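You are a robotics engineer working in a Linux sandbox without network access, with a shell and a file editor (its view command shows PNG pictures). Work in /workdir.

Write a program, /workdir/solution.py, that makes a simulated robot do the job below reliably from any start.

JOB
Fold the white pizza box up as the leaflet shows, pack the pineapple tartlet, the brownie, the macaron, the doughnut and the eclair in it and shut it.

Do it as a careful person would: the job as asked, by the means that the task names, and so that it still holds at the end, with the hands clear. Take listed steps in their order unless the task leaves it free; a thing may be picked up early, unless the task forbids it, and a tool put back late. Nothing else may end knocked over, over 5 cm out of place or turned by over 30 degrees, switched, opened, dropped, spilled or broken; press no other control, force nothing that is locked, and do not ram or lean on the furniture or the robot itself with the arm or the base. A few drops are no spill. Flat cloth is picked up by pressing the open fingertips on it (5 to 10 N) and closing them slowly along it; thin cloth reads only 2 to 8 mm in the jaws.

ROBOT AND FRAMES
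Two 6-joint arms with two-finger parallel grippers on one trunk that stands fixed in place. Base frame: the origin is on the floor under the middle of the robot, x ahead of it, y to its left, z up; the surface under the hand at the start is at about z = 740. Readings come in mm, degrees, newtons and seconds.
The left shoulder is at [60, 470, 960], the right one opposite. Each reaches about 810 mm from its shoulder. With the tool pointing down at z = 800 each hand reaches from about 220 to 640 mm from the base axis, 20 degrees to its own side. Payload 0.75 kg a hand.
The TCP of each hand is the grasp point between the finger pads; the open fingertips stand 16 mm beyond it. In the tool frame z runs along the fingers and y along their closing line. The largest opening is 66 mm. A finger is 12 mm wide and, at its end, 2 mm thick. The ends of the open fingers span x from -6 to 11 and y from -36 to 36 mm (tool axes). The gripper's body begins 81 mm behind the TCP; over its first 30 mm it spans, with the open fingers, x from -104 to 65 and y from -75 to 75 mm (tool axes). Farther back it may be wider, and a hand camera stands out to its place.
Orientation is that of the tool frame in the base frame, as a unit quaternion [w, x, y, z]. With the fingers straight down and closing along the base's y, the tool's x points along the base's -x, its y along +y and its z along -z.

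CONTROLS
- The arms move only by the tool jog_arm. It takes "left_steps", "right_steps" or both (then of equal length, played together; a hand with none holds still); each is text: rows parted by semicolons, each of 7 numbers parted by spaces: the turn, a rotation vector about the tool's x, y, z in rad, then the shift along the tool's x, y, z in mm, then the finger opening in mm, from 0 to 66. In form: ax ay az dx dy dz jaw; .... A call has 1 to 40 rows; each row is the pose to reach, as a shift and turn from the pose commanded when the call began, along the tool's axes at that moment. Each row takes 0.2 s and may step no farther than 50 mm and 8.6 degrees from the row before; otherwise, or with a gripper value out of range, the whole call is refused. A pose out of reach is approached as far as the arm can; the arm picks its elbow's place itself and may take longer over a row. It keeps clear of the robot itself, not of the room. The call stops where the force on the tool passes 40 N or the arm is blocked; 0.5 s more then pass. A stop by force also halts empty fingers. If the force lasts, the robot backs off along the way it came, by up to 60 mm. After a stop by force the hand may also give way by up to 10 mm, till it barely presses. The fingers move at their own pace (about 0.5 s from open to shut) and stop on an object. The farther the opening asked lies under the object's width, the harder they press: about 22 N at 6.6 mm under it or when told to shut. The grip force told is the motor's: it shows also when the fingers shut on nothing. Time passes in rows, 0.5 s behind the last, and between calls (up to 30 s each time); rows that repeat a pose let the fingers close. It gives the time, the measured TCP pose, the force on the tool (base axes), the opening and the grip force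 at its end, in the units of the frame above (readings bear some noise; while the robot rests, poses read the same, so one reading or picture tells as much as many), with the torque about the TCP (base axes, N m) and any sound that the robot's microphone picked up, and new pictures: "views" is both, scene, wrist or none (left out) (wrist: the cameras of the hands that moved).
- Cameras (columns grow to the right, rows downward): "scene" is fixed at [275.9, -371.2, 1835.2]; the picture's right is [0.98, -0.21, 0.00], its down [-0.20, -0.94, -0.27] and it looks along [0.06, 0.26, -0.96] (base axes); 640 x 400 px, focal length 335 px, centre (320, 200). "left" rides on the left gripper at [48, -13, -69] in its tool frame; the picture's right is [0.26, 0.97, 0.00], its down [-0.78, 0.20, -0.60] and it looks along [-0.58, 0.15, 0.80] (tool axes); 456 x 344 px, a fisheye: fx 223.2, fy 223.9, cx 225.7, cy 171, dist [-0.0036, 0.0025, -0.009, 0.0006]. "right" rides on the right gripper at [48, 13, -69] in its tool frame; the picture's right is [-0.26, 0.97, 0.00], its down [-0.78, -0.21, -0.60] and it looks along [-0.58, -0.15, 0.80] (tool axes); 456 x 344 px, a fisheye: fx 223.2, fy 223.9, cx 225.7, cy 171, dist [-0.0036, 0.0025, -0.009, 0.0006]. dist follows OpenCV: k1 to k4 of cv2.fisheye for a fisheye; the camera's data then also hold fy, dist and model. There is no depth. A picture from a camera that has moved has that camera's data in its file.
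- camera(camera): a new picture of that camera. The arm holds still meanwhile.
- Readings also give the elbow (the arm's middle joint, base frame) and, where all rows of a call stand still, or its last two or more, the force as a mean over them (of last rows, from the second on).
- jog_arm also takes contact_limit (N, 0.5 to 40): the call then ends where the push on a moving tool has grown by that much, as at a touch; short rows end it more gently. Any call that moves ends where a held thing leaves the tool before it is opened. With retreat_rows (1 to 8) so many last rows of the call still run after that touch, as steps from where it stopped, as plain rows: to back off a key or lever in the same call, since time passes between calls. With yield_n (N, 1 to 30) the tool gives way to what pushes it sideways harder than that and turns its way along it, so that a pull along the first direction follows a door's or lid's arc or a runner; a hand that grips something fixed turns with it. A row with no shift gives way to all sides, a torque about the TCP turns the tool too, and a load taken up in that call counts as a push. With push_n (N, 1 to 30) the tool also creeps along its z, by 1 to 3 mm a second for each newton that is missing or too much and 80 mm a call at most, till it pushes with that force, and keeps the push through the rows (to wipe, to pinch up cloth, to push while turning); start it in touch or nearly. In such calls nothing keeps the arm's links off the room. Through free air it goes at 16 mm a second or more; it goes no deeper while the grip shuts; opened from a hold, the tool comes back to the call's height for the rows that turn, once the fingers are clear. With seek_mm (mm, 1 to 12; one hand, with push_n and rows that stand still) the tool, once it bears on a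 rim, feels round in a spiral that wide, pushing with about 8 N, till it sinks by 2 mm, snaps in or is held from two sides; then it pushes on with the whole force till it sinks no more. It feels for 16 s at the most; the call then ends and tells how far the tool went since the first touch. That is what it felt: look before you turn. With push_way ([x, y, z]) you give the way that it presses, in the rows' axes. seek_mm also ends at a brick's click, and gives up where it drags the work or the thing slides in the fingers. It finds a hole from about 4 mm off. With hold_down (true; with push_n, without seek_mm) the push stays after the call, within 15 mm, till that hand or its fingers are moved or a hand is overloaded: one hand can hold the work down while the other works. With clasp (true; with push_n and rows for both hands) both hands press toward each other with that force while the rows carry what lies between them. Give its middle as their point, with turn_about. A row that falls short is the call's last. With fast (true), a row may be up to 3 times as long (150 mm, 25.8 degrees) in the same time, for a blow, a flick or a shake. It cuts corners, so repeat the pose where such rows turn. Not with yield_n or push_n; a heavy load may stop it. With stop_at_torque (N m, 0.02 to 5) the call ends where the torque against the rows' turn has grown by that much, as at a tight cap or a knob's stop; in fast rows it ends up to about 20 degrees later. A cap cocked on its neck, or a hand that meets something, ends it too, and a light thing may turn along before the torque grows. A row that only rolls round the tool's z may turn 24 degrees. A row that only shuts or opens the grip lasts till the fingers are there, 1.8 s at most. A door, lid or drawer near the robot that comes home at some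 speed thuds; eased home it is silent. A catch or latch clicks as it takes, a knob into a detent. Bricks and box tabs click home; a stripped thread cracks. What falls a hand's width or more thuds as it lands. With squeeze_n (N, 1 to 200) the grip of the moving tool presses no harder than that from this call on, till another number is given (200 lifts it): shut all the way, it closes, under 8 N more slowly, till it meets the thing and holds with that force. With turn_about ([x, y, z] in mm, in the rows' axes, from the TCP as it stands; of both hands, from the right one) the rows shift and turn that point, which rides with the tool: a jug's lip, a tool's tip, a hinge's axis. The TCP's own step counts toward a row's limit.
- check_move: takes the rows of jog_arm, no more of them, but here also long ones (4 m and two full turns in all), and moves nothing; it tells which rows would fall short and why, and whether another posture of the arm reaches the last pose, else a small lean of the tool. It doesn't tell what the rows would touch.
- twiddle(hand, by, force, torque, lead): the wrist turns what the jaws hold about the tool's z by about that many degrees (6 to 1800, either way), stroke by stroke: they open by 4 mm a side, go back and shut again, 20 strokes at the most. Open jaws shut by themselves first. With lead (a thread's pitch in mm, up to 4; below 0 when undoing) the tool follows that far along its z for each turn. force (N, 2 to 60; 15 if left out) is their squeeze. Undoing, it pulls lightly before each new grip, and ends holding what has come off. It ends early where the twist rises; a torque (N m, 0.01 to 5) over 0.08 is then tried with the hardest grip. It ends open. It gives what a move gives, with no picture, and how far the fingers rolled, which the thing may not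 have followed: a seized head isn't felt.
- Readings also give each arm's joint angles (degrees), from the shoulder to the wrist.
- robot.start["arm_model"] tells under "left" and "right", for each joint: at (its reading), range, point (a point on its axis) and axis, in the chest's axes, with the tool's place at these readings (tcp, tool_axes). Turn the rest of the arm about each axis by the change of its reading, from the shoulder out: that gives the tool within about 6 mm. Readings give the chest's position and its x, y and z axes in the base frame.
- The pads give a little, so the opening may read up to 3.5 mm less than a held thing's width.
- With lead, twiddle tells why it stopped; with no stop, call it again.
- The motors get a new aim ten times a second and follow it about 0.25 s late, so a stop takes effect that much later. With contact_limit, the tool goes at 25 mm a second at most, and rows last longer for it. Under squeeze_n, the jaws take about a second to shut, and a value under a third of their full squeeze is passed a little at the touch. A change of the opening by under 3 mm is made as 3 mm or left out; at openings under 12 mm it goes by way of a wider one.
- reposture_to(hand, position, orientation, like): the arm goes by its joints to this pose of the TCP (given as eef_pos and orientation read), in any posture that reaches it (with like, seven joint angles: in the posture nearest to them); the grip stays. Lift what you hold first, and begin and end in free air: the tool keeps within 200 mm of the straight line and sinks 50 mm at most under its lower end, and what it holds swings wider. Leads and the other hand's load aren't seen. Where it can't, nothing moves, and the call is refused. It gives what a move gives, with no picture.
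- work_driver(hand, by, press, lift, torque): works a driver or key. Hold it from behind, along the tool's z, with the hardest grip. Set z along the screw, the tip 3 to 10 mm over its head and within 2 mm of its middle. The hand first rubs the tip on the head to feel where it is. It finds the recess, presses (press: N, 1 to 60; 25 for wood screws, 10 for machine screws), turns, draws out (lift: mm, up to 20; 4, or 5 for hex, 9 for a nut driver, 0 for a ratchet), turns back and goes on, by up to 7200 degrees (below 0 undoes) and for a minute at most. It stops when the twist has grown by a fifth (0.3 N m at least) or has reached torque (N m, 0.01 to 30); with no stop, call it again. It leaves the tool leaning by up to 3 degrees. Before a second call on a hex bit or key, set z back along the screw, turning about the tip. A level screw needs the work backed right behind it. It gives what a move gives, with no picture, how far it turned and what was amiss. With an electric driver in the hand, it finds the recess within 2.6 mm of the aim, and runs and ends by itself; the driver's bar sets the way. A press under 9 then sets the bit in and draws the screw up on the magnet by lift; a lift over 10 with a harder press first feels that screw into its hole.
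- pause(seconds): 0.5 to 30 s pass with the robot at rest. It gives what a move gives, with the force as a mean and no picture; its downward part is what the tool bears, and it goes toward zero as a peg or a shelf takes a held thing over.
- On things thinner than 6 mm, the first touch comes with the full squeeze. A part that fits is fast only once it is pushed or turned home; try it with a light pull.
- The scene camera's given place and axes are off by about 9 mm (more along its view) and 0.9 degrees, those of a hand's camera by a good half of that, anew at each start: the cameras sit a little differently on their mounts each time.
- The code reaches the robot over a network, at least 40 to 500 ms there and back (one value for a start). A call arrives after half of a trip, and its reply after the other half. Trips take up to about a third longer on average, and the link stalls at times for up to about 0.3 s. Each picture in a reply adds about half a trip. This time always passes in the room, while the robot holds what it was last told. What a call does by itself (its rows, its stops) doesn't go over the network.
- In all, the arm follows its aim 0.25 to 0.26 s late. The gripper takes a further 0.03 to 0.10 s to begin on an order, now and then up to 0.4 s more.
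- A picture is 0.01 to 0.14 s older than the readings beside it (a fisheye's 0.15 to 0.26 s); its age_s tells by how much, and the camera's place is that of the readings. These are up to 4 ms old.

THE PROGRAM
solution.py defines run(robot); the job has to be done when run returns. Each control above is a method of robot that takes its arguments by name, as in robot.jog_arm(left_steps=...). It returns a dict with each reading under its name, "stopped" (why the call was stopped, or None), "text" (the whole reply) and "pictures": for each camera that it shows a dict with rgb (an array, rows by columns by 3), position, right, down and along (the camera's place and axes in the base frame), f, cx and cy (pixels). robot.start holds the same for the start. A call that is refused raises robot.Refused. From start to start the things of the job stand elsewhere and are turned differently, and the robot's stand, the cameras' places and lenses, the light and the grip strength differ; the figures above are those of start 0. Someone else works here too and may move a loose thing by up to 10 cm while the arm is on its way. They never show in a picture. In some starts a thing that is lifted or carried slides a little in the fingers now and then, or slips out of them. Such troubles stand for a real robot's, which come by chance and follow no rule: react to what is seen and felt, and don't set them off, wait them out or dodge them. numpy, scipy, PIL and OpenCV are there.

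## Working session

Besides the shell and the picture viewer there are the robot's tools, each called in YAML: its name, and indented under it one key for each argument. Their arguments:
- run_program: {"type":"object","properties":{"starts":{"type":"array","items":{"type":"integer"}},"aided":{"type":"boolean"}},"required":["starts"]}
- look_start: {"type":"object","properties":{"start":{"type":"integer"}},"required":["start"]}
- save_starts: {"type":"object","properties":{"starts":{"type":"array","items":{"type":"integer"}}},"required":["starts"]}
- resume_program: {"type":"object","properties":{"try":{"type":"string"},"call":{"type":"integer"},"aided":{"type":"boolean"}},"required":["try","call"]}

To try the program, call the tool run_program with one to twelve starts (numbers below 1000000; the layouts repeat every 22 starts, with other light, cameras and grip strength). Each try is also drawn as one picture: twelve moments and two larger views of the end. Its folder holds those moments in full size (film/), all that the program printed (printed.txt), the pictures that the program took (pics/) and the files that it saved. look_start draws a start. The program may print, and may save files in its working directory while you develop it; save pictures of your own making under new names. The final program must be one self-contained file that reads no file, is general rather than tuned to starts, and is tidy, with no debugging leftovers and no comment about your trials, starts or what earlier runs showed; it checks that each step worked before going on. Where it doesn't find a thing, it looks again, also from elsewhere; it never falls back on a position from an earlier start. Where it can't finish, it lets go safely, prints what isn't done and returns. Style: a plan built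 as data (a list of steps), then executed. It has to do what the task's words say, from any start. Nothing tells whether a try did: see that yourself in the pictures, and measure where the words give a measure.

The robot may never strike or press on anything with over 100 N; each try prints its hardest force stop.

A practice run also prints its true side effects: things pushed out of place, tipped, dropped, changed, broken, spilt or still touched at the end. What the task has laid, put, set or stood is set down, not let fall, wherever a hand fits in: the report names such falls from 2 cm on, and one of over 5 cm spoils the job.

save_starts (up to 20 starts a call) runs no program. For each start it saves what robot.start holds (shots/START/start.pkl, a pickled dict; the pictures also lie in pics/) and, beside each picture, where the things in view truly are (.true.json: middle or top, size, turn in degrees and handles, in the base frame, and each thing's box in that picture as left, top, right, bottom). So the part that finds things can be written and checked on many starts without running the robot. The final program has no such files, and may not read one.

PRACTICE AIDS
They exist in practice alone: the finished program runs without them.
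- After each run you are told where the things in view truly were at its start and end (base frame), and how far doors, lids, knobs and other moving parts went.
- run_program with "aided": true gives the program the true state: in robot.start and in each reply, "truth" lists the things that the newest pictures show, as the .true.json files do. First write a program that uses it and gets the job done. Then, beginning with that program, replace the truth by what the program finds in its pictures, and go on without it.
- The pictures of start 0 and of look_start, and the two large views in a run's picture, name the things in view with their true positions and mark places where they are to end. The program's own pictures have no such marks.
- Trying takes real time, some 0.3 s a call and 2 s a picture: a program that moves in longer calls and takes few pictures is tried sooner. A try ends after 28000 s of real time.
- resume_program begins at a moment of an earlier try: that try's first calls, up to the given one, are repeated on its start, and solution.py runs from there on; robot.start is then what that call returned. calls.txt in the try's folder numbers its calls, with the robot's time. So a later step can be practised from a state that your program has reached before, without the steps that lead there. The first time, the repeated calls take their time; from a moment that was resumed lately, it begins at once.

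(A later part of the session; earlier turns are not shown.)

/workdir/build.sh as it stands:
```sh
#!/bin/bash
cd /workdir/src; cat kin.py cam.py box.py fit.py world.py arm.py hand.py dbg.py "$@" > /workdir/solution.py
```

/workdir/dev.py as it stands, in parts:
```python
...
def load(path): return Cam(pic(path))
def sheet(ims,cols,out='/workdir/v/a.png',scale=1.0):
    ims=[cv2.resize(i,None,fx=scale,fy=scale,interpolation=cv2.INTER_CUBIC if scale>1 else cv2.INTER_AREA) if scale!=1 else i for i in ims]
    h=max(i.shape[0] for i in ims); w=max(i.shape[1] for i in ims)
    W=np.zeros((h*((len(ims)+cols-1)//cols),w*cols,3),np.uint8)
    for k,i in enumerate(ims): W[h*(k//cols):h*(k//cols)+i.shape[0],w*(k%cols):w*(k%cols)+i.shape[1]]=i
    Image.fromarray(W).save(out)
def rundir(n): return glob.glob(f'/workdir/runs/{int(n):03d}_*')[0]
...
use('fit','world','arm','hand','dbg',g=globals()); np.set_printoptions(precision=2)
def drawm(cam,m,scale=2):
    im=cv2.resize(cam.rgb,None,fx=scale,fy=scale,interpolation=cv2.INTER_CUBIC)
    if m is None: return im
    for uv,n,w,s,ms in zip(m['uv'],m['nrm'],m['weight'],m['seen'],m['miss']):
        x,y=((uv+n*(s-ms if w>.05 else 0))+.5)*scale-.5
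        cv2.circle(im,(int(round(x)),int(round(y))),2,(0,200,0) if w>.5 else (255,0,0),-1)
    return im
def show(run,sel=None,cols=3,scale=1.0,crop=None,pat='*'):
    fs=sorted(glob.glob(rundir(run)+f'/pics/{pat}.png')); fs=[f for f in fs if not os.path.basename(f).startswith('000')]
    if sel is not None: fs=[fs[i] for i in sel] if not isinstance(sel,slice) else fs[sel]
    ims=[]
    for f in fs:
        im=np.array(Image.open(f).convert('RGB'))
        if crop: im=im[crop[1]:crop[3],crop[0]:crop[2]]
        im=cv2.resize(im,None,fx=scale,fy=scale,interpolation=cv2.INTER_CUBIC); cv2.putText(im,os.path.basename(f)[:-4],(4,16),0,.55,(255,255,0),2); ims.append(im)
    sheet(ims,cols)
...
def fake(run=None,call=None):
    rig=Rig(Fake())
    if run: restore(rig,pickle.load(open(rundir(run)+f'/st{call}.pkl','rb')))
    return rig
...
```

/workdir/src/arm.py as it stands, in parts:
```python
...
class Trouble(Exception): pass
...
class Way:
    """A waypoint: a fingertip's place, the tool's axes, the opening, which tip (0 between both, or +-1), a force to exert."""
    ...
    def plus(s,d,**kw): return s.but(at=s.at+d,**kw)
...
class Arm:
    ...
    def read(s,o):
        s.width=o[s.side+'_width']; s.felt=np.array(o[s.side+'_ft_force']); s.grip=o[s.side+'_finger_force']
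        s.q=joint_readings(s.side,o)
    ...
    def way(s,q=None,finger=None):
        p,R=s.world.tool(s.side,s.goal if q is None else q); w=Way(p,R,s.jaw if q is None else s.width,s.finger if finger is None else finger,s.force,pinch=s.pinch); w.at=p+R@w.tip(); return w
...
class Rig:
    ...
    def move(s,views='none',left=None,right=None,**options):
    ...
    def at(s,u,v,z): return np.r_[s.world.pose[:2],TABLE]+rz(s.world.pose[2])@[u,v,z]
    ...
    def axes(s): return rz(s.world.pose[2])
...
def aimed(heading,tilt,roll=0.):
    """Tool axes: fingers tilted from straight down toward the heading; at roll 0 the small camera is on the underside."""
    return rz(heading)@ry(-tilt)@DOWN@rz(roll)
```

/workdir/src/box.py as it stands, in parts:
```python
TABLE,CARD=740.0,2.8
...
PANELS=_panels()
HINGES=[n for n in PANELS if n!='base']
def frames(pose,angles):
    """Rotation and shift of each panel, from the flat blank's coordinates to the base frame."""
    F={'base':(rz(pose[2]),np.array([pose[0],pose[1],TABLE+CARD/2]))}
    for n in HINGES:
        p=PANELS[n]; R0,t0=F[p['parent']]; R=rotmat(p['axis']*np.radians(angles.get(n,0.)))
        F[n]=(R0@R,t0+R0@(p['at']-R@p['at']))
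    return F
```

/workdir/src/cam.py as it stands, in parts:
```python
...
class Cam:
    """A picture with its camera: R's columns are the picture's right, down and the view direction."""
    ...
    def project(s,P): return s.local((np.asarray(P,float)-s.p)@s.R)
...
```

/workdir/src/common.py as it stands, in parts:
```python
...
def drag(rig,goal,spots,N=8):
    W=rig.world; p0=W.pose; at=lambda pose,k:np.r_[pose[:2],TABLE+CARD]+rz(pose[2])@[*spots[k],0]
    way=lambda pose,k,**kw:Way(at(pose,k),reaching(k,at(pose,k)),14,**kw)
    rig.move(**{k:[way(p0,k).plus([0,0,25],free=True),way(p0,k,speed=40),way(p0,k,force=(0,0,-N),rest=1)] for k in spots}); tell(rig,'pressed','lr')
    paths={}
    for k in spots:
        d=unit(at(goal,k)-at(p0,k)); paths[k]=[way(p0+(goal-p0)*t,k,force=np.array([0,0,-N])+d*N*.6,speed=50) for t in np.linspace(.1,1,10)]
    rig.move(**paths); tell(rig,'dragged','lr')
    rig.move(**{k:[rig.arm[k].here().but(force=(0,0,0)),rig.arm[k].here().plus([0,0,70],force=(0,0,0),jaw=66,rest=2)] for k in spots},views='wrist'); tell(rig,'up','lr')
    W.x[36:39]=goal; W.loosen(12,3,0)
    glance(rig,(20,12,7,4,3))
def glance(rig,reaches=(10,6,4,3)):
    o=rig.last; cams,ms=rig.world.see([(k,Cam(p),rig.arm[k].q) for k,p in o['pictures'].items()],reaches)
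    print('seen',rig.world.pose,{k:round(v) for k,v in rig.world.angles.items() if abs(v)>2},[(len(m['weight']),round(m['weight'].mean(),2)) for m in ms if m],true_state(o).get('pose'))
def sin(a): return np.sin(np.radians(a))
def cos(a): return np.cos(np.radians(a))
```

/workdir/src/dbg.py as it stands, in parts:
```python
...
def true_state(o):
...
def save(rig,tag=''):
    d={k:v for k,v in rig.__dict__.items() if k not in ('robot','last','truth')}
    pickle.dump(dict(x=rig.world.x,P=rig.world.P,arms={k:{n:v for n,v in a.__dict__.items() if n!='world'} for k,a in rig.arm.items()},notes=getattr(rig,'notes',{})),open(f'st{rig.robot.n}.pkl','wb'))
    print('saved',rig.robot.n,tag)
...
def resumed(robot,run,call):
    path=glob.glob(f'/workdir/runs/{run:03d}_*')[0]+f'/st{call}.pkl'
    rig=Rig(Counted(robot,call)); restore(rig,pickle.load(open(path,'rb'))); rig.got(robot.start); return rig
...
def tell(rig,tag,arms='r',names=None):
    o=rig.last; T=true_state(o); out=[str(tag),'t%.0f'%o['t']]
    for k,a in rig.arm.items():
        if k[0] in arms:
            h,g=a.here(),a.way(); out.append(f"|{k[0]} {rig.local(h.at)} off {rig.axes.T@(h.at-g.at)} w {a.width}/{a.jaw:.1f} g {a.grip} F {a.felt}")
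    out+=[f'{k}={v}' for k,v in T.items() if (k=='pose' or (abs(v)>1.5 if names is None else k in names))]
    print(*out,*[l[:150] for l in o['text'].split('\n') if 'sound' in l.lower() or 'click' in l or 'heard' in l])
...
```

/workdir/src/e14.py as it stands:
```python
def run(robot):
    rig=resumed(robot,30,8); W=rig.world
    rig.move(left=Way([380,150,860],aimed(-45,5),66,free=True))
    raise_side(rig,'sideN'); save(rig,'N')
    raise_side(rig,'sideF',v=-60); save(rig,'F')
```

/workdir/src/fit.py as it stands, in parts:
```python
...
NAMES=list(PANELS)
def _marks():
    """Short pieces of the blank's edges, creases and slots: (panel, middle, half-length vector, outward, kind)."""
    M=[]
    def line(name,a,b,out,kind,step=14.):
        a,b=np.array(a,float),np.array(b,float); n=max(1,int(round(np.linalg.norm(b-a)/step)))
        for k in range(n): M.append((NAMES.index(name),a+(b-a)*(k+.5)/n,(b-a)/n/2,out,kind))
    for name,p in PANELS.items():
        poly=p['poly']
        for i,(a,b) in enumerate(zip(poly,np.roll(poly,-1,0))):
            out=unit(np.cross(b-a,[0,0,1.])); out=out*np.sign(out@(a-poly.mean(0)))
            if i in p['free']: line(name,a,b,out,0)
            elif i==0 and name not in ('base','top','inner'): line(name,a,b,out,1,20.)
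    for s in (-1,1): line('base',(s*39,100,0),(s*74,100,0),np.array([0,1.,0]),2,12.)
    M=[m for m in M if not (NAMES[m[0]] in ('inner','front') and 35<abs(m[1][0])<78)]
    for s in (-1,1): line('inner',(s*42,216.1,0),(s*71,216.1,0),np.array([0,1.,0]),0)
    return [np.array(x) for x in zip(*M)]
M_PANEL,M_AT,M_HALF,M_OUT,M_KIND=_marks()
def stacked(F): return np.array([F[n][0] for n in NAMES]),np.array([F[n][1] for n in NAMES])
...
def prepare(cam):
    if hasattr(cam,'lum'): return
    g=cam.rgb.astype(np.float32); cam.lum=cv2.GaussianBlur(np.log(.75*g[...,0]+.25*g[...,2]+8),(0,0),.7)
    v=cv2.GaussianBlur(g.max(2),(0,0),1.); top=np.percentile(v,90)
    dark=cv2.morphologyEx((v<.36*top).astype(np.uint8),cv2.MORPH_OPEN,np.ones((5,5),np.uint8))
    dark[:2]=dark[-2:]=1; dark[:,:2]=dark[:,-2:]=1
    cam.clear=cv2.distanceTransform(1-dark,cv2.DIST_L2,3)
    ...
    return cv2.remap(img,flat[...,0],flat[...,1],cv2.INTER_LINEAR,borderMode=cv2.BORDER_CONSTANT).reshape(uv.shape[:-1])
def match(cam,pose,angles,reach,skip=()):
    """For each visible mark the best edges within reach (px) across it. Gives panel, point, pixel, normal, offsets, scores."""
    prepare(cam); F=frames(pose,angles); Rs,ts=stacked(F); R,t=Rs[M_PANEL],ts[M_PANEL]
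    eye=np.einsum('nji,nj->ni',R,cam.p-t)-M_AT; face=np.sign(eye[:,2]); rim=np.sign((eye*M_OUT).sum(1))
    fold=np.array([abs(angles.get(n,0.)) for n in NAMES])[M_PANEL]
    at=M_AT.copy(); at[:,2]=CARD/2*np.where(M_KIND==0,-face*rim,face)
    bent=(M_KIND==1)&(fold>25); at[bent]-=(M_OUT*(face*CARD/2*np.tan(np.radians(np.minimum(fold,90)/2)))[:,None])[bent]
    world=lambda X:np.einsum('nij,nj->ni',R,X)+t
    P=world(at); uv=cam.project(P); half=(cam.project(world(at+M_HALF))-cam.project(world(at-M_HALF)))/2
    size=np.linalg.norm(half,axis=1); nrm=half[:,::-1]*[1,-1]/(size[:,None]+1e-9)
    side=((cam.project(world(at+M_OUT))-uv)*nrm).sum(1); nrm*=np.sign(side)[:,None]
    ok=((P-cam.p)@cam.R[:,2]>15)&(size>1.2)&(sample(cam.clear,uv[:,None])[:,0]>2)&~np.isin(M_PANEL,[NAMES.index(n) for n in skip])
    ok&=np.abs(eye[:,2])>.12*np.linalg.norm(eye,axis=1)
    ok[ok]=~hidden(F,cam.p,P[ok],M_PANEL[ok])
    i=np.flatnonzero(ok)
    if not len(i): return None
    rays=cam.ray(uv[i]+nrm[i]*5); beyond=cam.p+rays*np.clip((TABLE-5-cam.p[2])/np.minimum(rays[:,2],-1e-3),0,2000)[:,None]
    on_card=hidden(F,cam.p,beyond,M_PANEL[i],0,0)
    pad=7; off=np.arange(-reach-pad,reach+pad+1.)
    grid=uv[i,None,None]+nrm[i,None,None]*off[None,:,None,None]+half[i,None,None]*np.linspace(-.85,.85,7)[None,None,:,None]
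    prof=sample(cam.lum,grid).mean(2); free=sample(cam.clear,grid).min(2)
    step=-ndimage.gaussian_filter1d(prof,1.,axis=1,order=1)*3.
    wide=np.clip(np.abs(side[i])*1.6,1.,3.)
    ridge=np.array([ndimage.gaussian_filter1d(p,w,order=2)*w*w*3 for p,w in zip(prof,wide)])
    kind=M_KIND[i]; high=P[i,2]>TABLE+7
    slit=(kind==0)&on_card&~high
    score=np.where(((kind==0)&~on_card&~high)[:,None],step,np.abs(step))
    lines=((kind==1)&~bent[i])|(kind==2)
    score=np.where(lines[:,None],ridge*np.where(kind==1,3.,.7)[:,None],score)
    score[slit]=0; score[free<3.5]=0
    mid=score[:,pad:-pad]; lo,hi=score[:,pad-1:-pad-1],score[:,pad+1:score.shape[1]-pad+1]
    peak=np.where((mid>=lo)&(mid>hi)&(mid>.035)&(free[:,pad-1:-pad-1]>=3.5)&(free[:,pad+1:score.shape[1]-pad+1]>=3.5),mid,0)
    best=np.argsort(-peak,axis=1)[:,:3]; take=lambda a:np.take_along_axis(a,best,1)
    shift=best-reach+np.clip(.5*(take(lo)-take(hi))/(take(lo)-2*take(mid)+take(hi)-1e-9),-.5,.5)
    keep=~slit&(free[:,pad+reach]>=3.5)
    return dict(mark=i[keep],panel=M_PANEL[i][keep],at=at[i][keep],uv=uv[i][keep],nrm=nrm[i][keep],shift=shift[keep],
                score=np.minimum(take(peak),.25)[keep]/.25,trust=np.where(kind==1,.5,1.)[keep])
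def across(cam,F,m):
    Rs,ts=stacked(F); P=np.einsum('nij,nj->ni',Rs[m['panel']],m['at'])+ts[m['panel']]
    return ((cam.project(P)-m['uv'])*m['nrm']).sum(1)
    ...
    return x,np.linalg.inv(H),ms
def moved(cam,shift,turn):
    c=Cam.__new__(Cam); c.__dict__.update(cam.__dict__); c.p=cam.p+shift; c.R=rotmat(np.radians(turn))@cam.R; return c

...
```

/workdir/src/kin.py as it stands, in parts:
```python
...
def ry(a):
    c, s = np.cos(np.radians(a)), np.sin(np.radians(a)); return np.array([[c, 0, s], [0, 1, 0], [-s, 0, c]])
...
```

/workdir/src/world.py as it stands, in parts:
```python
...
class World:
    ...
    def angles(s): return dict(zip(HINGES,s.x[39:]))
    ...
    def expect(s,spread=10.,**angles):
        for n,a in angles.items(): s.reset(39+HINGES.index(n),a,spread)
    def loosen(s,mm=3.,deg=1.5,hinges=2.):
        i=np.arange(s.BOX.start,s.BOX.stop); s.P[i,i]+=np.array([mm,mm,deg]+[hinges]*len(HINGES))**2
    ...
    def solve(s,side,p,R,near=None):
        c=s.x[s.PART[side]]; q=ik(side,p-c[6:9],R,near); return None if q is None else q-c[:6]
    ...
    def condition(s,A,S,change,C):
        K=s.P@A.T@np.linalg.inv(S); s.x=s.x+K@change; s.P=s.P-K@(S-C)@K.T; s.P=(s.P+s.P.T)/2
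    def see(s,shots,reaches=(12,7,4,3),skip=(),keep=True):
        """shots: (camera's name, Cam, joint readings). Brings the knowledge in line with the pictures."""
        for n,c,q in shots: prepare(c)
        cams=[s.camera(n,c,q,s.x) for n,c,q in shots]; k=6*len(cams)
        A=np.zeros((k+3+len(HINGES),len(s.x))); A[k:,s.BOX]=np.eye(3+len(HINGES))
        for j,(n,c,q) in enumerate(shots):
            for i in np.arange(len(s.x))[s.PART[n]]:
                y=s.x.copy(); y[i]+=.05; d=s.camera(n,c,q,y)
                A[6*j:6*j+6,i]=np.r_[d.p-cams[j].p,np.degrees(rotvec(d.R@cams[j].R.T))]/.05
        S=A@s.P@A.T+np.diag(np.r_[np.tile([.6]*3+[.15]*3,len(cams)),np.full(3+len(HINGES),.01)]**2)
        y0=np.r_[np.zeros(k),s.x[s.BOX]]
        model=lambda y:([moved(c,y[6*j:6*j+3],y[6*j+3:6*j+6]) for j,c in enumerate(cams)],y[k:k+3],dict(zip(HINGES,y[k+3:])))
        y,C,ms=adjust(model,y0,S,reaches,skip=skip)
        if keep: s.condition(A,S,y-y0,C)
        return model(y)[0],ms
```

```bash
cd /workdir && cat > src/fold.py <<'EOF'
WALL=51.2
def sprung(angle): return max(0.,.6*angle-8.5)
def raise_side(rig,name,side='right',v=-40):
    W,arm=rig.world,rig.arm[side]; s=1 if name=='sideF' else -1
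    def pin(lean,jaw,inward=0.,down=19.,**kw):
        return Way(rig.at(s*(101.6-inset),v,CARD+1.8*max(0,sin(lean))),rig.axes@ry(-s*lean)@aimed(0,0,-90),jaw,s,rig.axes@[-s*inward,0,-down],**kw)
    for stroke in range(8):
        angle=W.angles[name]; inset=10. if angle<15 else 5.; wide=min(66,inset+WALL*cos(angle)+12)
        rig.move(**{side:pin(-3,wide,down=0).plus([0,0,20],rest=2,free=stroke==0)},views='wrist'); glance(rig)
        angle=W.angles[name]; span=inset+WALL*cos(angle)
        if angle>64: break
        lean=0
        try:
            rig.move(**{side:[pin(-3,wide,down=0).plus([0,0,5]),pin(-3,wide,down=0,speed=25),pin(-3,wide)]})
            path=[pin(-3,span-1,5,pinch=True,rest=3)] if angle<32 else [pin(-3,span,3),pin(0,14,3,speed=20),pin(2,4,3,pinch=True,rest=2)]
            rig.move(**{side:path},squeeze_n=12 if angle<15 else 20); tell(rig,'pinch')
            leans=np.r_[-2.5,-2,-1.5,-.5,1:23:2.5] if angle<3 else np.linspace(2,50,13)
            for part in np.array_split(leans,2):
                rig.move(**{side:[pin(x,arm.width-1,10,pinch=True) for x in part]}); lean=part[-1]; tell(rig,lean)
        except Stopped: pass
        held=arm.width; rest=max(angle,sprung(lean+(80 if held<12 else angle+6))); wide=min(66,inset+WALL*cos(rest)+14)
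        rig.move(**{side:[pin(lean,min(66,held+20),down=14),pin(lean*.6,wide,down=8),pin(5,wide,down=0).plus([0,0,4])]},squeeze_n=200); tell(rig,'open %.0f'%rest)
        W.loosen(8,1.5,0); W.expect(6,**{name:rest})
    else: raise Trouble('a side wall would not stay up')
    rig.move(**{side:arm.way().plus([0,0,60])})
EOF
./build.sh common.py fold.py e14.py
```

```text
(no output)
```

resume_program:
  try: "030_start10"
  call: 8
  aided: true

```text
start 10: the program crashed; ended at 89 s after 27 calls; force stops 0; side effects: none; picture: runs/034_start10/film.png
truly, at the start (base frame, mm): white pizza box middle [426.0, -47.0, 741.0], turned 176.0 degrees; pineapple tartlet middle [353.0, 271.0, 756.0], turned -76.0 degrees; white pizza box inside top [426.0, -49.0, 743.0], turned 176.0 degrees; brownie middle [329.0, 370.0, 755.0], turned -64.0 degrees; macaron middle [433.0, 284.0, 756.0], turned -76.0 degrees; doughnut middle [508.0, 310.0, 754.0], turned -76.0 degrees; eclair middle [449.0, 397.0, 755.0], turned -68.0 degrees; white pizza box right side middle [299.0, -37.0, 741.0], turned to 0.0 degrees (shut 90.0, open 0.0); white pizza box right front ear middle [310.0, 95.0, 741.0], turned to -0.0 degrees (shut 90.0, open 0.0); white pizza box front wall middle [436.0, 85.0, 741.0], turned to -0.0 degrees (shut 90.0, open 0.0); white pizza box wall top middle [439.0, 113.0, 741.0], turned to -0.0 degrees (shut 90.0, open 0.0); white pizza box right back ear middle [289.0, -169.0, 741.0], turned to 0.0 degrees (shut 90.0, open 0.0); white pizza box inner wall middle [441.0, 142.0, 741.0], turned to 0.0 degrees (shut 90.0, open 0.0); baking tray middle [417.0, 338.0, 746.0], turned -76.0 degrees; white pizza box back wall middle [416.0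, -179.0, 741.0], turned to -0.0 degrees (shut 90.0, open 0.0); white pizza box left side middle [553.0, -57.0, 741.0], turned to 0.0 degrees (shut 90.0, open 0.0)
truly, at the end (base frame, mm): white pizza box middle [441.0, -97.0, 742.0], turned 178.0 degrees; pineapple tartlet middle [353.0, 271.0, 756.0], turned -76.0 degrees; white pizza box inside top [441.0, -99.0, 743.0], turned 178.0 degrees; brownie middle [329.0, 370.0, 755.0], turned -64.0 degrees; macaron middle [433.0, 284.0, 756.0], turned -76.0 degrees; doughnut middle [508.0, 310.0, 754.0], turned -76.0 degrees; eclair middle [449.0, 397.0, 755.0], turned -68.0 degrees; white pizza box right side middle [330.0, -93.0, 765.0], turned to 67.9 degrees (shut 90.0, open 0.0); white pizza box right back ear middle [326.0, -225.0, 765.0], turned to 0.1 degrees (shut 90.0, open 0.0); white pizza box right front ear middle [335.0, 39.0, 765.0], turned to -0.3 degrees (shut 90.0, open 0.0); white pizza box inner wall middle [448.0, 92.0, 742.0], turned to -0.0 degrees (shut 90.0, open 0.0); white pizza box back wall middle [437.0, -229.0, 742.0], turned to -0.0 degrees (shut 90.0, open 0.0); white pizza box wall top middle [447.0, 64.0, 742.0], turned to 0.3 degrees (shut 90.0, open 0.0); white pizza box front wall middle [446.0, 35.0, 742.0], turned to 0.3 degrees (shut 90.0, open 0.0); baking tray middle [417.0, 338.0, 746.0], turned -76.0 degrees; white pizza box right lid wing middle [316.0, -356.0, 742.0], turned to 0.1 degrees (shut 90.0, open 0.0)
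truly, parts that move: white pizza box right side turns from 90 (shut) to 0 (open) degrees: 0 at the start, 0 to 130.2 on the way, 67.9 at the end; white pizza box right front ear turns from 90 (shut) to 0 (open) degrees: -0 at the start, -0.3 to 0.2 on the way, -0.3 at the end; white pizza box front wall turns from 90 (shut) to 0 (open) degrees: -0 at the start, -0 to 0.4 on the way, 0.3 at the end; white pizza box wall top turns from 90 (shut) to 0 (open) degrees: -0 at the start, -0 to 0.5 on the way, 0.3 at the end; white pizza box right back ear turns from 90 (shut) to 0 (open) degrees: 0 at the start, 0 to 0.1 on the way, 0.1 at the end; white pizza box inner wall turns from 90 (shut) to 0 (open) degrees: 0 at the start, 0 to 0 on the way, -0 at the end; white pizza box back wall turns from 90 (shut) to 0 (open) degrees: -0 at the start, -0 to 0.2 on the way, -0 at the end; white pizza box left side turns from 90 (shut) to 0 (open) degrees: 0 at the start, 0 to 0.2 on the way, 0.2 at the end
 ] pose=[436.0, -96.0, 741.0, -2.0, 0] sideN=41.9
seen [442.  -99.2  -1.9] {'sideN': 40} [(61, np.float64(0.73))] [436.0, -96.0, 741.0, -2.0, 0]
pinch t78 |r [-93.2 -42.5   2.4] off [ 3.4 -2.5 -0.4] w 10.5/4.0 g 5.8 F [-5.5 -6.4 17.2] pose=[443.0, -97.0, 741.0, -1.0, 0] sideN=77.5
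26.0 t80 |r [-91.5 -46.6   2.5] off [ 5.1 -6.6 -1.1] w 2.4/9.5 g 20.4 F [-9.9 -5.  12.7] pose=[444.0, -101.0, 741.0, -1.0, 0] sideN=108.2
50.0 t83 |r [-87.4 -45.3   2.2] off [ 9.2 -5.3 -2. ] w 3.5/1.4 g 20.7 F [-9.4 -4.  16.6] pose=[449.0, -100.0, 741.0, -2.0, 0] sideN=130.2
open 70 t86 |r [-96.1 -38.7   9. ] off [0.5 1.3 2.1] w 36.4/36.9 g 0.0 F [ 9.6  9.5 -5.1] pose=[441.0, -97.0, 742.0, -2.0, 0] sideN=67.9
seen [445.7 -99.6  -1.6] {'sideN': 70} [(39, np.float64(0.73))] [441.0, -97.0, 742.0, -2.0, 0]
saved 35 N
Traceback (most recent call last):
  File "solution.py", line 543, in run
    raise_side(rig,'sideF',v=-60); save(rig,'F')
    ~~~~~~~~~~^^^^^^^^^^^^^^^^^^^
  File "solution.py", line 522, in raise_side
    rig.move(**{side:pin(-3,wide,down=0).plus([0,0,20],rest=2,free=stroke==0)},views='wrist'); glance(rig)
    ~~~~~~~~^^^^^^^^^^^^^^^^^^^^^^^^^^^^^^^^^^^^^^^^^^^^^^^^^^^^^^^^^^^^^^^^^^^^^^^^^^^^^^^^^
  File "solution.py", line 373, in move
    n=max(s.arm[k].count(*now[k],nxt[k]) for k in paths); rest=max(w.rest for w in nxt.values())
  File "solution.py", line 373, in <genexpr>
    n=max(s.arm[k].count(*now[k],nxt[k]) for k in paths); rest=max(w.rest for w in nxt.values())
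          ~~~~~~~~~~~~~~^^^^^^^^^^^^^^^^
  File "solution.py", line 344, in count
    poses=[fk(s.side,q) for q in [qa]+[x[0] for x in s.leg(a,qa,b,n)]]
                                                     ~~~~~^^^^^^^^^^
  File "solution.py", line 334, in leg
    out=[]; q=qa; qb=s.joints(b) if b.free else None
                     ~~~~~~~~^^^
  File "solution.py", line 330, in joints
    if q is None or q[2]<27 or q[4]<12 or np.any(q<LIM[:,0]+2) or np.any(q>LIM[:,1]-2): raise Trouble(f'{s.side} hand cannot reach {np.round(w.at)} {q}')
                                                                                        ^^^^^^^^^^^^^^^^^^^^^^^^^^^^^^^^^^^^^^^^^^^^^^^^^^^^^^^^^^^^^^^^^
<run_path>.Trouble: right hand cannot reach [ 536. -162.  763.] [ 30.1  75.9  13.7   4.3  93.9 -56.3]
```

```bash
cd /workdir && cat > src/e14.py <<'EOF'
def run(robot):
    rig=resumed(robot,34,35); W=rig.world
    rig.move(right=rig.arm['right'].way().plus([0,0,40]))
    raise_side(rig,'sideF',v=-85); save(rig,'F')
EOF
./build.sh common.py fold.py e14.py
```

```text
(no output)
```

resume_program:
  try: "034_start10"
  call: 35
  aided: true

```text
start 10: the program ran to its end; ended at 138 s after 21 calls; force stops 0; side effects: none; picture: runs/035_start10/film.png
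truly, at the start (base frame, mm): white pizza box middle [426.0, -47.0, 741.0], turned 176.0 degrees; pineapple tartlet middle [353.0, 271.0, 756.0], turned -76.0 degrees; white pizza box inside top [426.0, -49.0, 743.0], turned 176.0 degrees; brownie middle [329.0, 370.0, 755.0], turned -64.0 degrees; macaron middle [433.0, 284.0, 756.0], turned -76.0 degrees; doughnut middle [508.0, 310.0, 754.0], turned -76.0 degrees; eclair middle [449.0, 397.0, 755.0], turned -68.0 degrees; white pizza box right side middle [299.0, -37.0, 741.0], turned to 0.0 degrees (shut 90.0, open 0.0); white pizza box right front ear middle [310.0, 95.0, 741.0], turned to -0.0 degrees (shut 90.0, open 0.0); white pizza box front wall middle [436.0, 85.0, 741.0], turned to -0.0 degrees (shut 90.0, open 0.0); white pizza box wall top middle [439.0, 113.0, 741.0], turned to -0.0 degrees (shut 90.0, open 0.0); white pizza box right back ear middle [289.0, -169.0, 741.0], turned to 0.0 degrees (shut 90.0, open 0.0); white pizza box inner wall middle [441.0, 142.0, 741.0], turned to 0.0 degrees (shut 90.0, open 0.0); baking tray middle [417.0, 338.0, 746.0], turned -76.0 degrees; white pizza box back wall middle [416.0, -179.0, 741.0], turned to -0.0 degrees (shut 90.0, open 0.0); white pizza box left side middle [553.0, -57.0, 741.0], turned to 0.0 degrees (shut 90.0, open 0.0)
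truly, at the end (base frame, mm): white pizza box middle [401.0, -96.0, 741.0], turned -180.0 degrees; pineapple tartlet middle [353.0, 271.0, 756.0], turned -76.0 degrees; white pizza box inside top [401.0, -98.0, 743.0], turned -180.0 degrees; brownie middle [329.0, 370.0, 755.0], turned -64.0 degrees; macaron middle [433.0, 284.0, 756.0], turned -76.0 degrees; doughnut middle [508.0, 310.0, 754.0], turned -76.0 degrees; eclair middle [449.0, 397.0, 755.0], turned -68.0 degrees; white pizza box left back ear middle [528.0, -228.0, 747.0], turned to 1.0 degrees (shut 90.0, open 0.0); white pizza box left side middle [528.0, -96.0, 747.0], turned to 11.7 degrees (shut 90.0, open 0.0); white pizza box inner wall middle [401.0, 93.0, 742.0], turned to -0.0 degrees (shut 90.0, open 0.0); white pizza box wall top middle [401.0, 65.0, 742.0], turned to 0.3 degrees (shut 90.0, open 0.0); white pizza box back wall middle [401.0, -229.0, 741.0], turned to -0.0 degrees (shut 90.0, open 0.0); white pizza box front wall middle [401.0, 36.0, 742.0], turned to 0.1 degrees (shut 90.0, open 0.0); white pizza box right front ear middle [290.0, 36.0, 765.0], turned to -0.3 degrees (shut 90.0, open 0.0); white pizza box left lid wing middle [519.0, -359.0, 742.0], turned to 1.3 degrees (shut 90.0, open 0.0); white pizza box left front ear middle [528.0, 36.0, 747.0], turned to 0.2 degrees (shut 90.0, open 0.0)
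truly, parts that move: white pizza box right side turns from 90 (shut) to 0 (open) degrees: 0 at the start, 0 to 130.2 on the way, 67.9 at the end; white pizza box right front ear turns from 90 (shut) to 0 (open) degrees: -0 at the start, -0.3 to 0.2 on the way, -0.3 at the end; white pizza box front wall turns from 90 (shut) to 0 (open) degrees: -0 at the start, -0 to 0.4 on the way, 0.1 at the end; white pizza box wall top turns from 90 (shut) to 0 (open) degrees: -0 at the start, -0 to 0.5 on the way, 0.3 at the end; white pizza box right back ear turns from 90 (shut) to 0 (open) degrees: 0 at the start, 0 to 0.1 on the way, 0.1 at the end; white pizza box inner wall turns from 90 (shut) to 0 (open) degrees: 0 at the start, 0 to 0 on the way, -0 at the end; white pizza box back wall turns from 90 (shut) to 0 (open) degrees: -0 at the start, -0 to 2.1 on the way, -0 at the end; white pizza box left side turns from 90 (shut) to 0 (open) degrees: 0 at the start, 0 to 56.1 on the way, 11.7 at the end
seen [ 445.5 -100.1   -2. ] {'sideN': 70} [(62, np.float64(0.82))] [441.0, -97.0, 742.0, -2.0, 0]
pinch t98 |r [ 92.1 -86.2   2.5] off [ 0.5 -1.2 -0.3] w 54.9/60.2 g 8.4 F [14.3  4.7  6.3] pose=[436.0, -96.0, 741.0, -2.0, 0]
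6.0 t101 |r [ 85.6 -84.8   2.6] off [-6.   0.2 -0.4] w 54.2/53.9 g 9.7 F [20.5  6.5 10.6] pose=[428.0, -95.0, 741.0, -1.0, 0] sideF=9.1
21.0 t102 |r [ 84.3 -84.3   3. ] off [-7.3  0.7 -0.4] w 52.8/53.2 g 8.4 F [17.   6.5  9.8] pose=[426.0, -95.0, 741.0, -1.0, 0] sideF=25.4
open 8 t106 |r [ 90.2 -84.6   7.6] off [-1.4  0.4  0.7] w 66.1/66.0 g 0.0 F [-19.5 -10.5   2. ] pose=[423.0, -94.0, 741.0, -1.0, 0] sideF=5.7
seen [427.7 -96.8  -1.4] {'sideN': 70, 'sideF': 6} [(57, np.float64(0.79))] [423.0, -94.0, 741.0, -1.0, 0]
pinch t112 |r [ 92.4 -87.4   2.8] off [ 0.8 -2.4  0. ] w 54.6/59.9 g 5.7 F [14.3  3.1  8.1] pose=[418.0, -94.0, 741.0, -1.0, 0] sideF=5.9
26.0 t115 |r [ 86.7 -85.1   3.2] off [-4.9 -0.1 -0.4] w 47.9/53.6 g 9.1 F [12.9  5.9  9.2] pose=[405.0, -92.0, 741.0, 0.0, 0] sideF=32.1
50.0 t117 |r [ 83.7 -84.9   3.8] off [-7.9  0.1 -0.3] w 47.6/46.9 g 9.9 F [-1.5 -5.  28. ] pose=[403.0, -92.0, 741.0, -1.0, 0] sideF=56.1
open 29 t121 |r [ 91.2 -86.7   7.6] off [-0.4 -1.7  0.6] w 66.1/66.0 g 0.1 F [-16.4  -9.1   3.2] pose=[410.0, -93.0, 741.0, -1.0, 0] sideF=25.4
seen [431.1 -96.2  -0.7] {'sideN': 70, 'sideF': 37} [(60, np.float64(0.32))] [410.0, -93.0, 741.0, -1.0, 0]
pinch t128 |r [ 92.6 -86.4   2.6] off [-4.  -1.4 -0.2] w 0.0/4.0 g 2.3 F [ 8.8  3.5 10.1] pose=[400.0, -95.0, 750.0, 0.0, 5] sideF=4.6
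26.0 t130 |r [ 90.  -86.1   2.7] off [-6.6 -1.1 -0.8] w 0.0/-1.0 g 2.7 F [15.8  6.4  8.9] pose=[397.0, -95.0, 748.0, 0.0, 4] sideF=3.9
50.0 t132 |r [ 89.9 -85.7   3. ] off [-6.7 -0.7 -1.2] w 0.0/-1.0 g 3.0 F [ 0.  -2.1 25.6] pose=[397.0, -95.0, 744.0, 0.0, 1]
open 70 t135 |r [ 95.1 -85.4   7.3] off [-1.5 -0.4  0.3] w 37.1/36.9 g 0.0 F [-16.2  -9.7   3.8] pose=[401.0, -96.0, 741.0, 0.0, 0] sideF=11.7
seen [431.  -99.3   0. ] {'sideN': 70, 'sideF': 75} [(42, np.float64(0.36))] [401.0, -96.0, 741.0, 0.0, 0]
saved 56 F
```

```bash
cd /workdir && ls runs/035_start10 runs/035_start10/pics; cat runs/035_start10/calls.txt | cut -c1-120 | tail -25; cat runs/035_start10/pics/$(ls runs/035_start10/pics | grep json | tail -1); python - <<'EOF'
from dev import *
show(35,cols=3)
EOF
```

```text
runs/035_start10:
calls.txt
film
film.png
log.txt
pics
printed.txt
solution.py
st56.pkl

runs/035_start10/pics:
052_right.json
052_right.png
061_right.json
061_right.png
069_right.json
069_right.png
077_right.json
077_right.png
32 82.6 s jog_arm
33 86.0 s jog_arm
34 87.4 s jog_arm
35 88.8 s jog_arm
36 89.8 s jog_arm
37 93.2 s jog_arm
38 96.4 s jog_arm
39 98.2 s jog_arm
40 100.6 s jog_arm
41 102.4 s jog_arm
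42 105.6 s jog_arm
43 107.0 s jog_arm
44 110.1 s jog_arm
45 111.9 s jog_arm
46 114.8 s jog_arm
47 117.4 s jog_arm
48 120.8 s jog_arm
49 122.2 s jog_arm
50 125.3 s jog_arm
51 127.6 s jog_arm
52 130.2 s jog_arm
53 132.0 s jog_arm
54 135.4 s jog_arm
55 136.8 s jog_arm
56 138.2 s jog_arm
{"position": [531.1, -228.5, 849.2], "right": [-0.9467, 0.3076, 0.0962], "down": [0.3024, 0.7446, 0.595], "along": [0.1113, 0.5924, -0.798], "f": 223.2, "cx": 225.7, "cy": 171.0, "fy": 223.9, "dist": [-0.0036, 0.0025, -0.009, 0.0006], "model": "fisheye", "age_s": 0.179}
```

View /workdir/v/a.png

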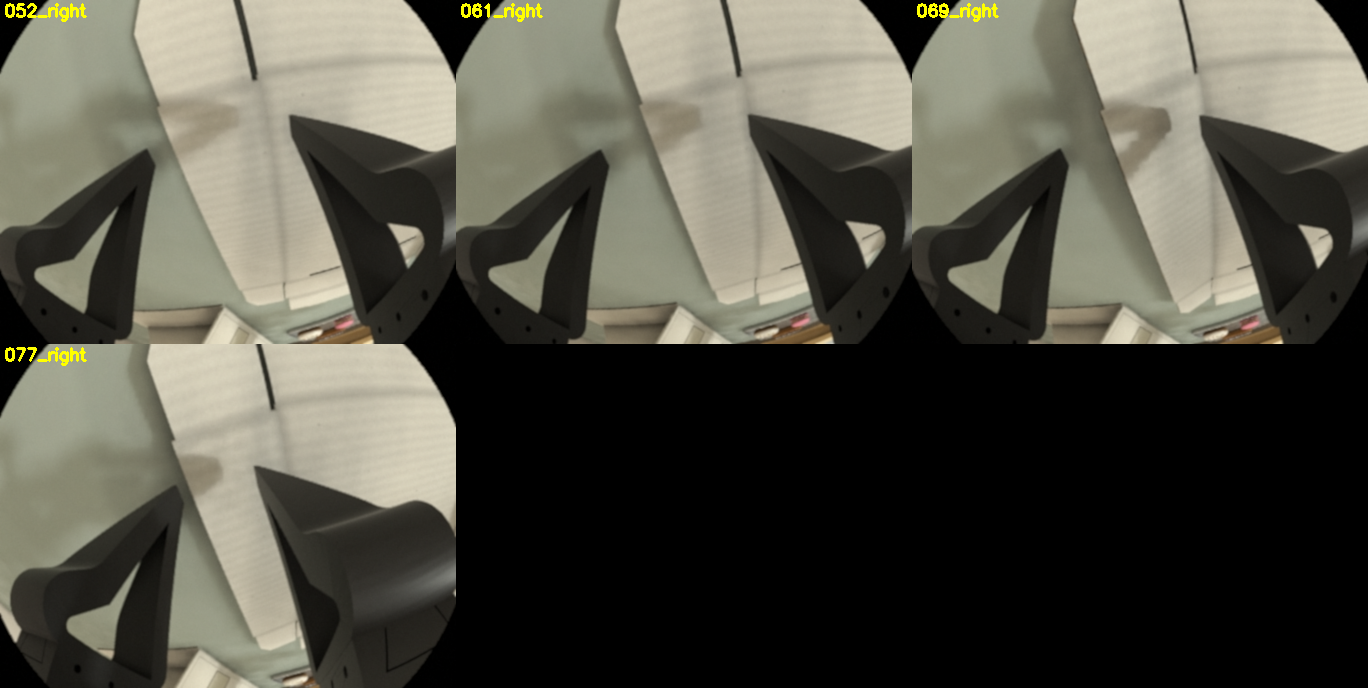

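```bash
cd /workdir && python - <<'EOF'
s=open('src/fit.py').read()
a=s.index('def across(cam,F,m):'); b=s.index('def moved(cam,shift,turn):')
new='''def _carried():
    C=np.zeros((len(NAMES),len(HINGES)))
    for i,n in enumerate(NAMES):
        while n!='base': C[i,HINGES.index(n)]=1; n=PANELS[n]['parent']
    return C
CARRIED=_carried()
def slopes(cam,F,P,nrm,panel):
    """How far the marks move across themselves in the picture, for each number of the camera and of the box."""
    uv=cam.project(P); G=np.array([((cam.project(P+.05*e)-uv)*nrm).sum(1)/.05 for e in np.eye(3)]).T
    about=lambda o:np.cross(P-o,G)*np.pi/180
    hinges=[about(F[n][0]@PANELS[n]['at']+F[n][1])@(F[n][0]@PANELS[n]['axis']) for n in HINGES]
    return np.c_[-G,-about(cam.p)],np.c_[G[:,:2],about(F['base'][1])[:,2],np.array(hinges).T*CARRIED[panel]]
def unpack(cams,y):
    k=6*len(cams); return [moved(c,y[6*j:6*j+3],y[6*j+3:6*j+6]) for j,c in enumerate(cams)],y[k:k+3],dict(zip(HINGES,y[k+3:]))
def gather(cams,y,reach,skip):
    cams,pose,angles=unpack(cams,y); F=frames(pose,angles); ms=[]
    for j,c in enumerate(cams):
        m=match(c,F,angles,reach,skip)
        if m:
            own,box=slopes(c,F,m['P'],m['nrm'],m['panel']); m['J']=np.zeros((len(own),len(y))); m['J'][:,6*j:6*j+6]=own; m['J'][:,6*len(cams):]=box
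            m['cam']=np.full(len(own),j); ms.append(m)
    return {k:np.concatenate([m[k] for m in ms]) for k in ms[0]} if ms else None
def guesses(m,cov,keep=4,beam=120,noise=1.8):
    """Pairs marks with edges one after the other, following the likeliest pairings. Gives a few unlike changes."""
    w,V=np.linalg.eigh(cov); L=V*np.sqrt(np.maximum(w,0)); J=m['J']@L; _,sv,U=np.linalg.svd(J,full_matrices=False); U=U[sv>.3][:14]; J=J@U.T
    D=np.zeros((1,len(U))); P=np.eye(len(U))[None]; gain=np.zeros(1)
    for i in np.random.default_rng(0).permutation(len(J))[:160]:
        Pj=P@J[i]; S=Pj@J[i]+noise**2; e=m['shift'][i]-(D@J[i])[:,None]
        g=np.log(14*m['score'][i]*m['trust'][i]+1e-9)-.5*e*e/S[:,None]-.5*np.log(S/noise**2)[:,None]
        sure=S<(1.6*noise)**2; g=np.c_[g,np.zeros(len(g))]; g[sure[:,None]&(g<g.max(1,keepdims=True))]=-1e9
        total=(gain[:,None]+g).ravel(); best=np.argsort(-total)[:beam]; best=best[total[best]>total[best[0]]-25]
        h,k=np.divmod(best,g.shape[1]); K=Pj[h]/S[h,None]*(k<e.shape[1])[:,None]
        D=D[h]+K*e[h,np.minimum(k,e.shape[1]-1)][:,None]; P=P[h]-K[:,:,None]*Pj[h][:,None,:]; gain=total[best]
    out=[]
    for d in D:
        if len(out)<keep and all(np.percentile(np.abs(J@(d-o)),90)>4 for o in out): out.append(d)
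    return [L@U.T@d for d in out]
def refine(cams,y0,info,y,skip):
    for reach in (8,5,3):
        m=gather(cams,y,reach,skip)
        if not m: return None
        J=m['J']; d=np.zeros(len(y))
        for sigma in np.geomspace(max(reach*.5,1.),max(reach*.2,.8),5):
            like=m['score']*np.exp(-.5*((m['shift']-(J@d)[:,None])/sigma)**2)
            w=like/(like.sum(1,keepdims=True)+.12); m['weight']=w.sum(1); m['seen']=(w*m['shift']).sum(1)/(m['weight']+1e-9)
            W=m['weight']*m['trust']/max(sigma,1.2)**2; H=J.T@(J*W[:,None])+info
            d=np.linalg.solve(H,J.T@(W*m['seen'])-info@(y-y0))
        y=y+d
    m['miss']=m['seen']-J@d
    return dict(y=y,cov=np.linalg.inv(H),marks=m,share=np.average(m['weight'],weights=m['trust']),merit=2*(m['weight']-.3)@m['trust']-.5*(y-y0)@info@(y-y0))
def adjust(cams,y0,cov,skip=()):
    """Fits the cameras' places, the box's pose and its hinges to the pictures, starting from what is expected."""
    m=gather(cams,y0,3,skip)
    if not m: return None
    spread=np.sqrt(np.einsum('ij,jk,ik->i',m['J'],cov,m['J']))
    m=gather(cams,y0,int(np.clip(3*np.percentile(spread,85),6,60)),skip); info=np.linalg.inv(cov)
    fits=[refine(cams,y0,info,y0+d,skip) for d in guesses(m,cov)]
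    return max((f for f in fits if f),key=lambda f:f['merit'],default=None)
'''
s=s[:a]+new+s[b:]
s=s.replace("def match(cam,pose,angles,reach,skip=()):","def match(cam,F,angles,reach,skip=()):").replace("prepare(cam); F=frames(pose,angles); Rs,ts=stacked(F)","Rs,ts=stacked(F)")
s=s.replace("best=np.argsort(-peak,axis=1)[:,:3]","best=np.argsort(-peak,axis=1)[:,:5]")
s=s.replace("return dict(mark=i[keep],panel=M_PANEL[i][keep],at=at[i][keep],","if not keep.any(): return None\n    return dict(mark=i[keep],panel=M_PANEL[i][keep],P=P[i][keep],")
s=s.replace("    M=[m for m in M if not (NAMES[m[0]] in ('inner','front')","    for s in (-1,1):\n        line('front',(s*102.5,110,0),(s*102.5,155,0),np.array([1.,0,0]),3); line('back',(s*102.5,-110,0),(s*102.5,-155,0),np.array([1.,0,0]),3)\n    M=[m for m in M if not (NAMES[m[0]] in ('inner','front')")
s=s.replace("    ok&=np.abs(eye[:,2])>.12*np.linalg.norm(eye,axis=1)\n","    ok&=np.abs(eye[:,2])>.12*np.linalg.norm(eye,axis=1)\n    ok&=(M_KIND!=3)|((fold<5)&(np.where(M_AT[:,0]>0,angles['sideF'],angles['sideN'])<30))\n")
s=s.replace("lines=((kind==1)&~bent[i])|(kind==2)","lines=((kind==1)&~bent[i])|(kind>=2)")
open('src/fit.py','w').write(s)
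s=open('src/world.py').read()
s=s.replace("def see(s,shots,reaches=(12,7,4,3),skip=(),keep=True):","def see(s,shots,skip=(),least=.5):")
a=s.index("        model=lambda y:")
s=s[:a]+'''        fit=adjust(cams,y0,S,skip)
        if fit: fit['cams']=unpack(cams,fit['y'])[0]
        if fit and fit['share']>least: s.condition(A,S,fit['y']-y0,fit['cov'])
        return fit
'''
open('src/world.py','w').write(s)
s=open('src/common.py').read()
a=s.index('def glance'); b=s.index('def sin(')
s=s[:a]+'''def glance(rig,skip=()):
    o=rig.last; shots=[(k,Cam(p),rig.arm[k].q if k in rig.arm else None) for k,p in o['pictures'].items()]
    pickle.dump(dict(x=rig.world.x,P=rig.world.P,shots=shots,truth=true_state(o),skip=skip),open(f'see{rig.robot.n}.pkl','wb'))
    f=rig.world.see(shots,skip); T=true_state(o)
    print('seen',rig.world.pose,*[f"{k}={v:.0f}~{rig.world.spread(k):.0f}({T.get(k,'?')})" for k,v in rig.world.angles.items() if abs(v)>2 and (abs(v-T.get(k,v))>2.5 or rig.world.spread(k)>3)],f and (len(f['marks']['weight']),round(float(f['share']),2)),T.get('pose'))
    return f
'''+s[b:]
s=s.replace("glance(rig,(20,12,7,4,3))","glance(rig)")
open('src/common.py','w').write(s)
s=open('dev.py').read()
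a=s.index('def drawm'); b=s.index('def show(')
s=s[:a]+'''def drawm(fit,j=0,scale=2):
    cam=fit['cams'][j]; m=fit['marks']
    im=cv2.resize(cam.rgb,None,fx=scale,fy=scale,interpolation=cv2.INTER_CUBIC)
    for uv,n,w,s,ms,c in zip(m['uv'],m['nrm'],m['weight'],m['seen'],m['miss'],m['cam']):
        x,y=((uv+n*(s-ms if w>.05 else 0))+.5)*scale-.5
        if c==j: cv2.circle(im,(int(round(x)),int(round(y))),2,(0,200,0) if w>.5 else (255,0,0),-1)
    return im
'''+s[b:]
open('dev.py','w').write(s)
EOF
python - <<'EOF'
from dev import *
import time
rig=fake(34,35); W=rig.world
log=np.loadtxt(rundir(35)+'/log.txt'); Q={round(r[0],1):r[2:8] for r in log if r[1]==0}
fs=sorted(glob.glob(rundir(35)+'/pics/*.png')); ims=[]
for f,t,e in zip(fs,(93.2,107.0,122.2,136.8),(0,8,29,70)):
    W.loosen(10,1.5,0); W.expect(6 if e<60 else 25,sideF=e); t0=time.time()
    fit=W.see([('right',load(f),Q[t])]); print(W.pose,W.angles['sideF'],fit['share'],fit['merit'],len(fit['marks']['weight']),time.time()-t0)
    ims.append(drawm(fit,scale=1.5))
sheet(ims,2)
EOF
```

```text
[ 446.72 -100.1    -2.17] -0.6221235109150466 0.8403046170596467 59.689334235743125 66 0.08600640296936035
[428.21 -96.67  -1.48] 5.484941685224587 0.7990720060999822 51.286922481886194 63 0.06864738464355469
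[414.54 -95.4   -1.2 ] 26.927234002986594 0.7475164624045555 41.394948597832794 57 0.06265068054199219
[409.59 -99.64   0.49] 36.440137346317854 0.5638820745658315 14.808109280035703 37 0.07666397094726562
```

```bash
cd /workdir && python - <<'EOF'
s=open('src/fit.py').read()
a=s.index('def adjust('); b=s.index('def moved(cam,shift,turn):')
s=s[:a]+'''def adjust(cams,y0,cov,skip=()):
    """Fits the cameras' places, the box's pose and its hinges to the pictures, starting from what is expected."""
    info=np.linalg.inv(cov); spread=np.sqrt(np.diag(cov)); starts=[y0]; narrow=np.ones(len(y0)); fits=[]
    for i in range(len(y0)-len(HINGES),len(y0)):
        if spread[i]>12:
            narrow[i]=9/spread[i]; starts+=[y0+np.eye(len(y0))[i]*d*s for d in np.arange(16,2.5*spread[i],16) for s in (-1,1)]
    near=cov*narrow*narrow[:,None]
    for y in starts:
        m=gather(cams,y,3,skip)
        if not m: continue
        reach=3*np.percentile(np.sqrt(np.einsum('ij,jk,ik->i',m['J'],near,m['J'])),85)
        m=gather(cams,y,int(np.clip(reach,6,60)),skip)
        fits+=[refine(cams,y0,info,y+d,skip) for d in guesses(m,near,4 if len(starts)==1 else 2)]
    return max((f for f in fits if f),key=lambda f:f['merit'],default=None)
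'''+s[b:]
open('src/fit.py','w').write(s)
s=open('src/fold.py').read()
s=s.replace("W.loosen(8,1.5,0); W.expect(6,**{name:rest})","W.loosen(10,1.5,0); W.expect(20,**{name:rest})")
open('src/fold.py','w').write(s)
EOF
python - <<'EOF'
from dev import *
import time
rig=fake(34,35); W=rig.world
log=np.loadtxt(rundir(35)+'/log.txt'); Q={round(r[0],1):r[2:8] for r in log if r[1]==0}
fs=sorted(glob.glob(rundir(35)+'/pics/*.png')); ims=[]
for f,t,e in zip(fs,(93.2,107.0,122.2,136.8),(0,8,29,70)):
    W.loosen(10,1.5,0); W.expect(25,sideF=e); t0=time.time()
    fit=W.see([('right',load(f),Q[t])]); print(W.pose,W.angles['sideF'],fit['share'],fit['merit'],len(fit['marks']['weight']),time.time()-t0)
    ims.append(drawm(fit,scale=1.5))
sheet(ims,2)
EOF
./build.sh common.py fold.py e14.py
```

```text
[ 446.72 -100.1    -2.17] -0.6559955230745526 0.8402800073612606 59.69599794395358 66 0.4105823040008545
[428.22 -96.72  -1.48] 5.151492355810598 0.8010269426499026 51.58472814693793 63 0.43327951431274414
[414.5  -95.41  -1.2 ] 26.7676012998787 0.7472051545864681 41.40975541933463 57 0.4189951419830322
[406.84 -98.9   -0.36] 12.520264193309487 0.8338775803441159 35.25994700817086 41 0.409578800201416
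```

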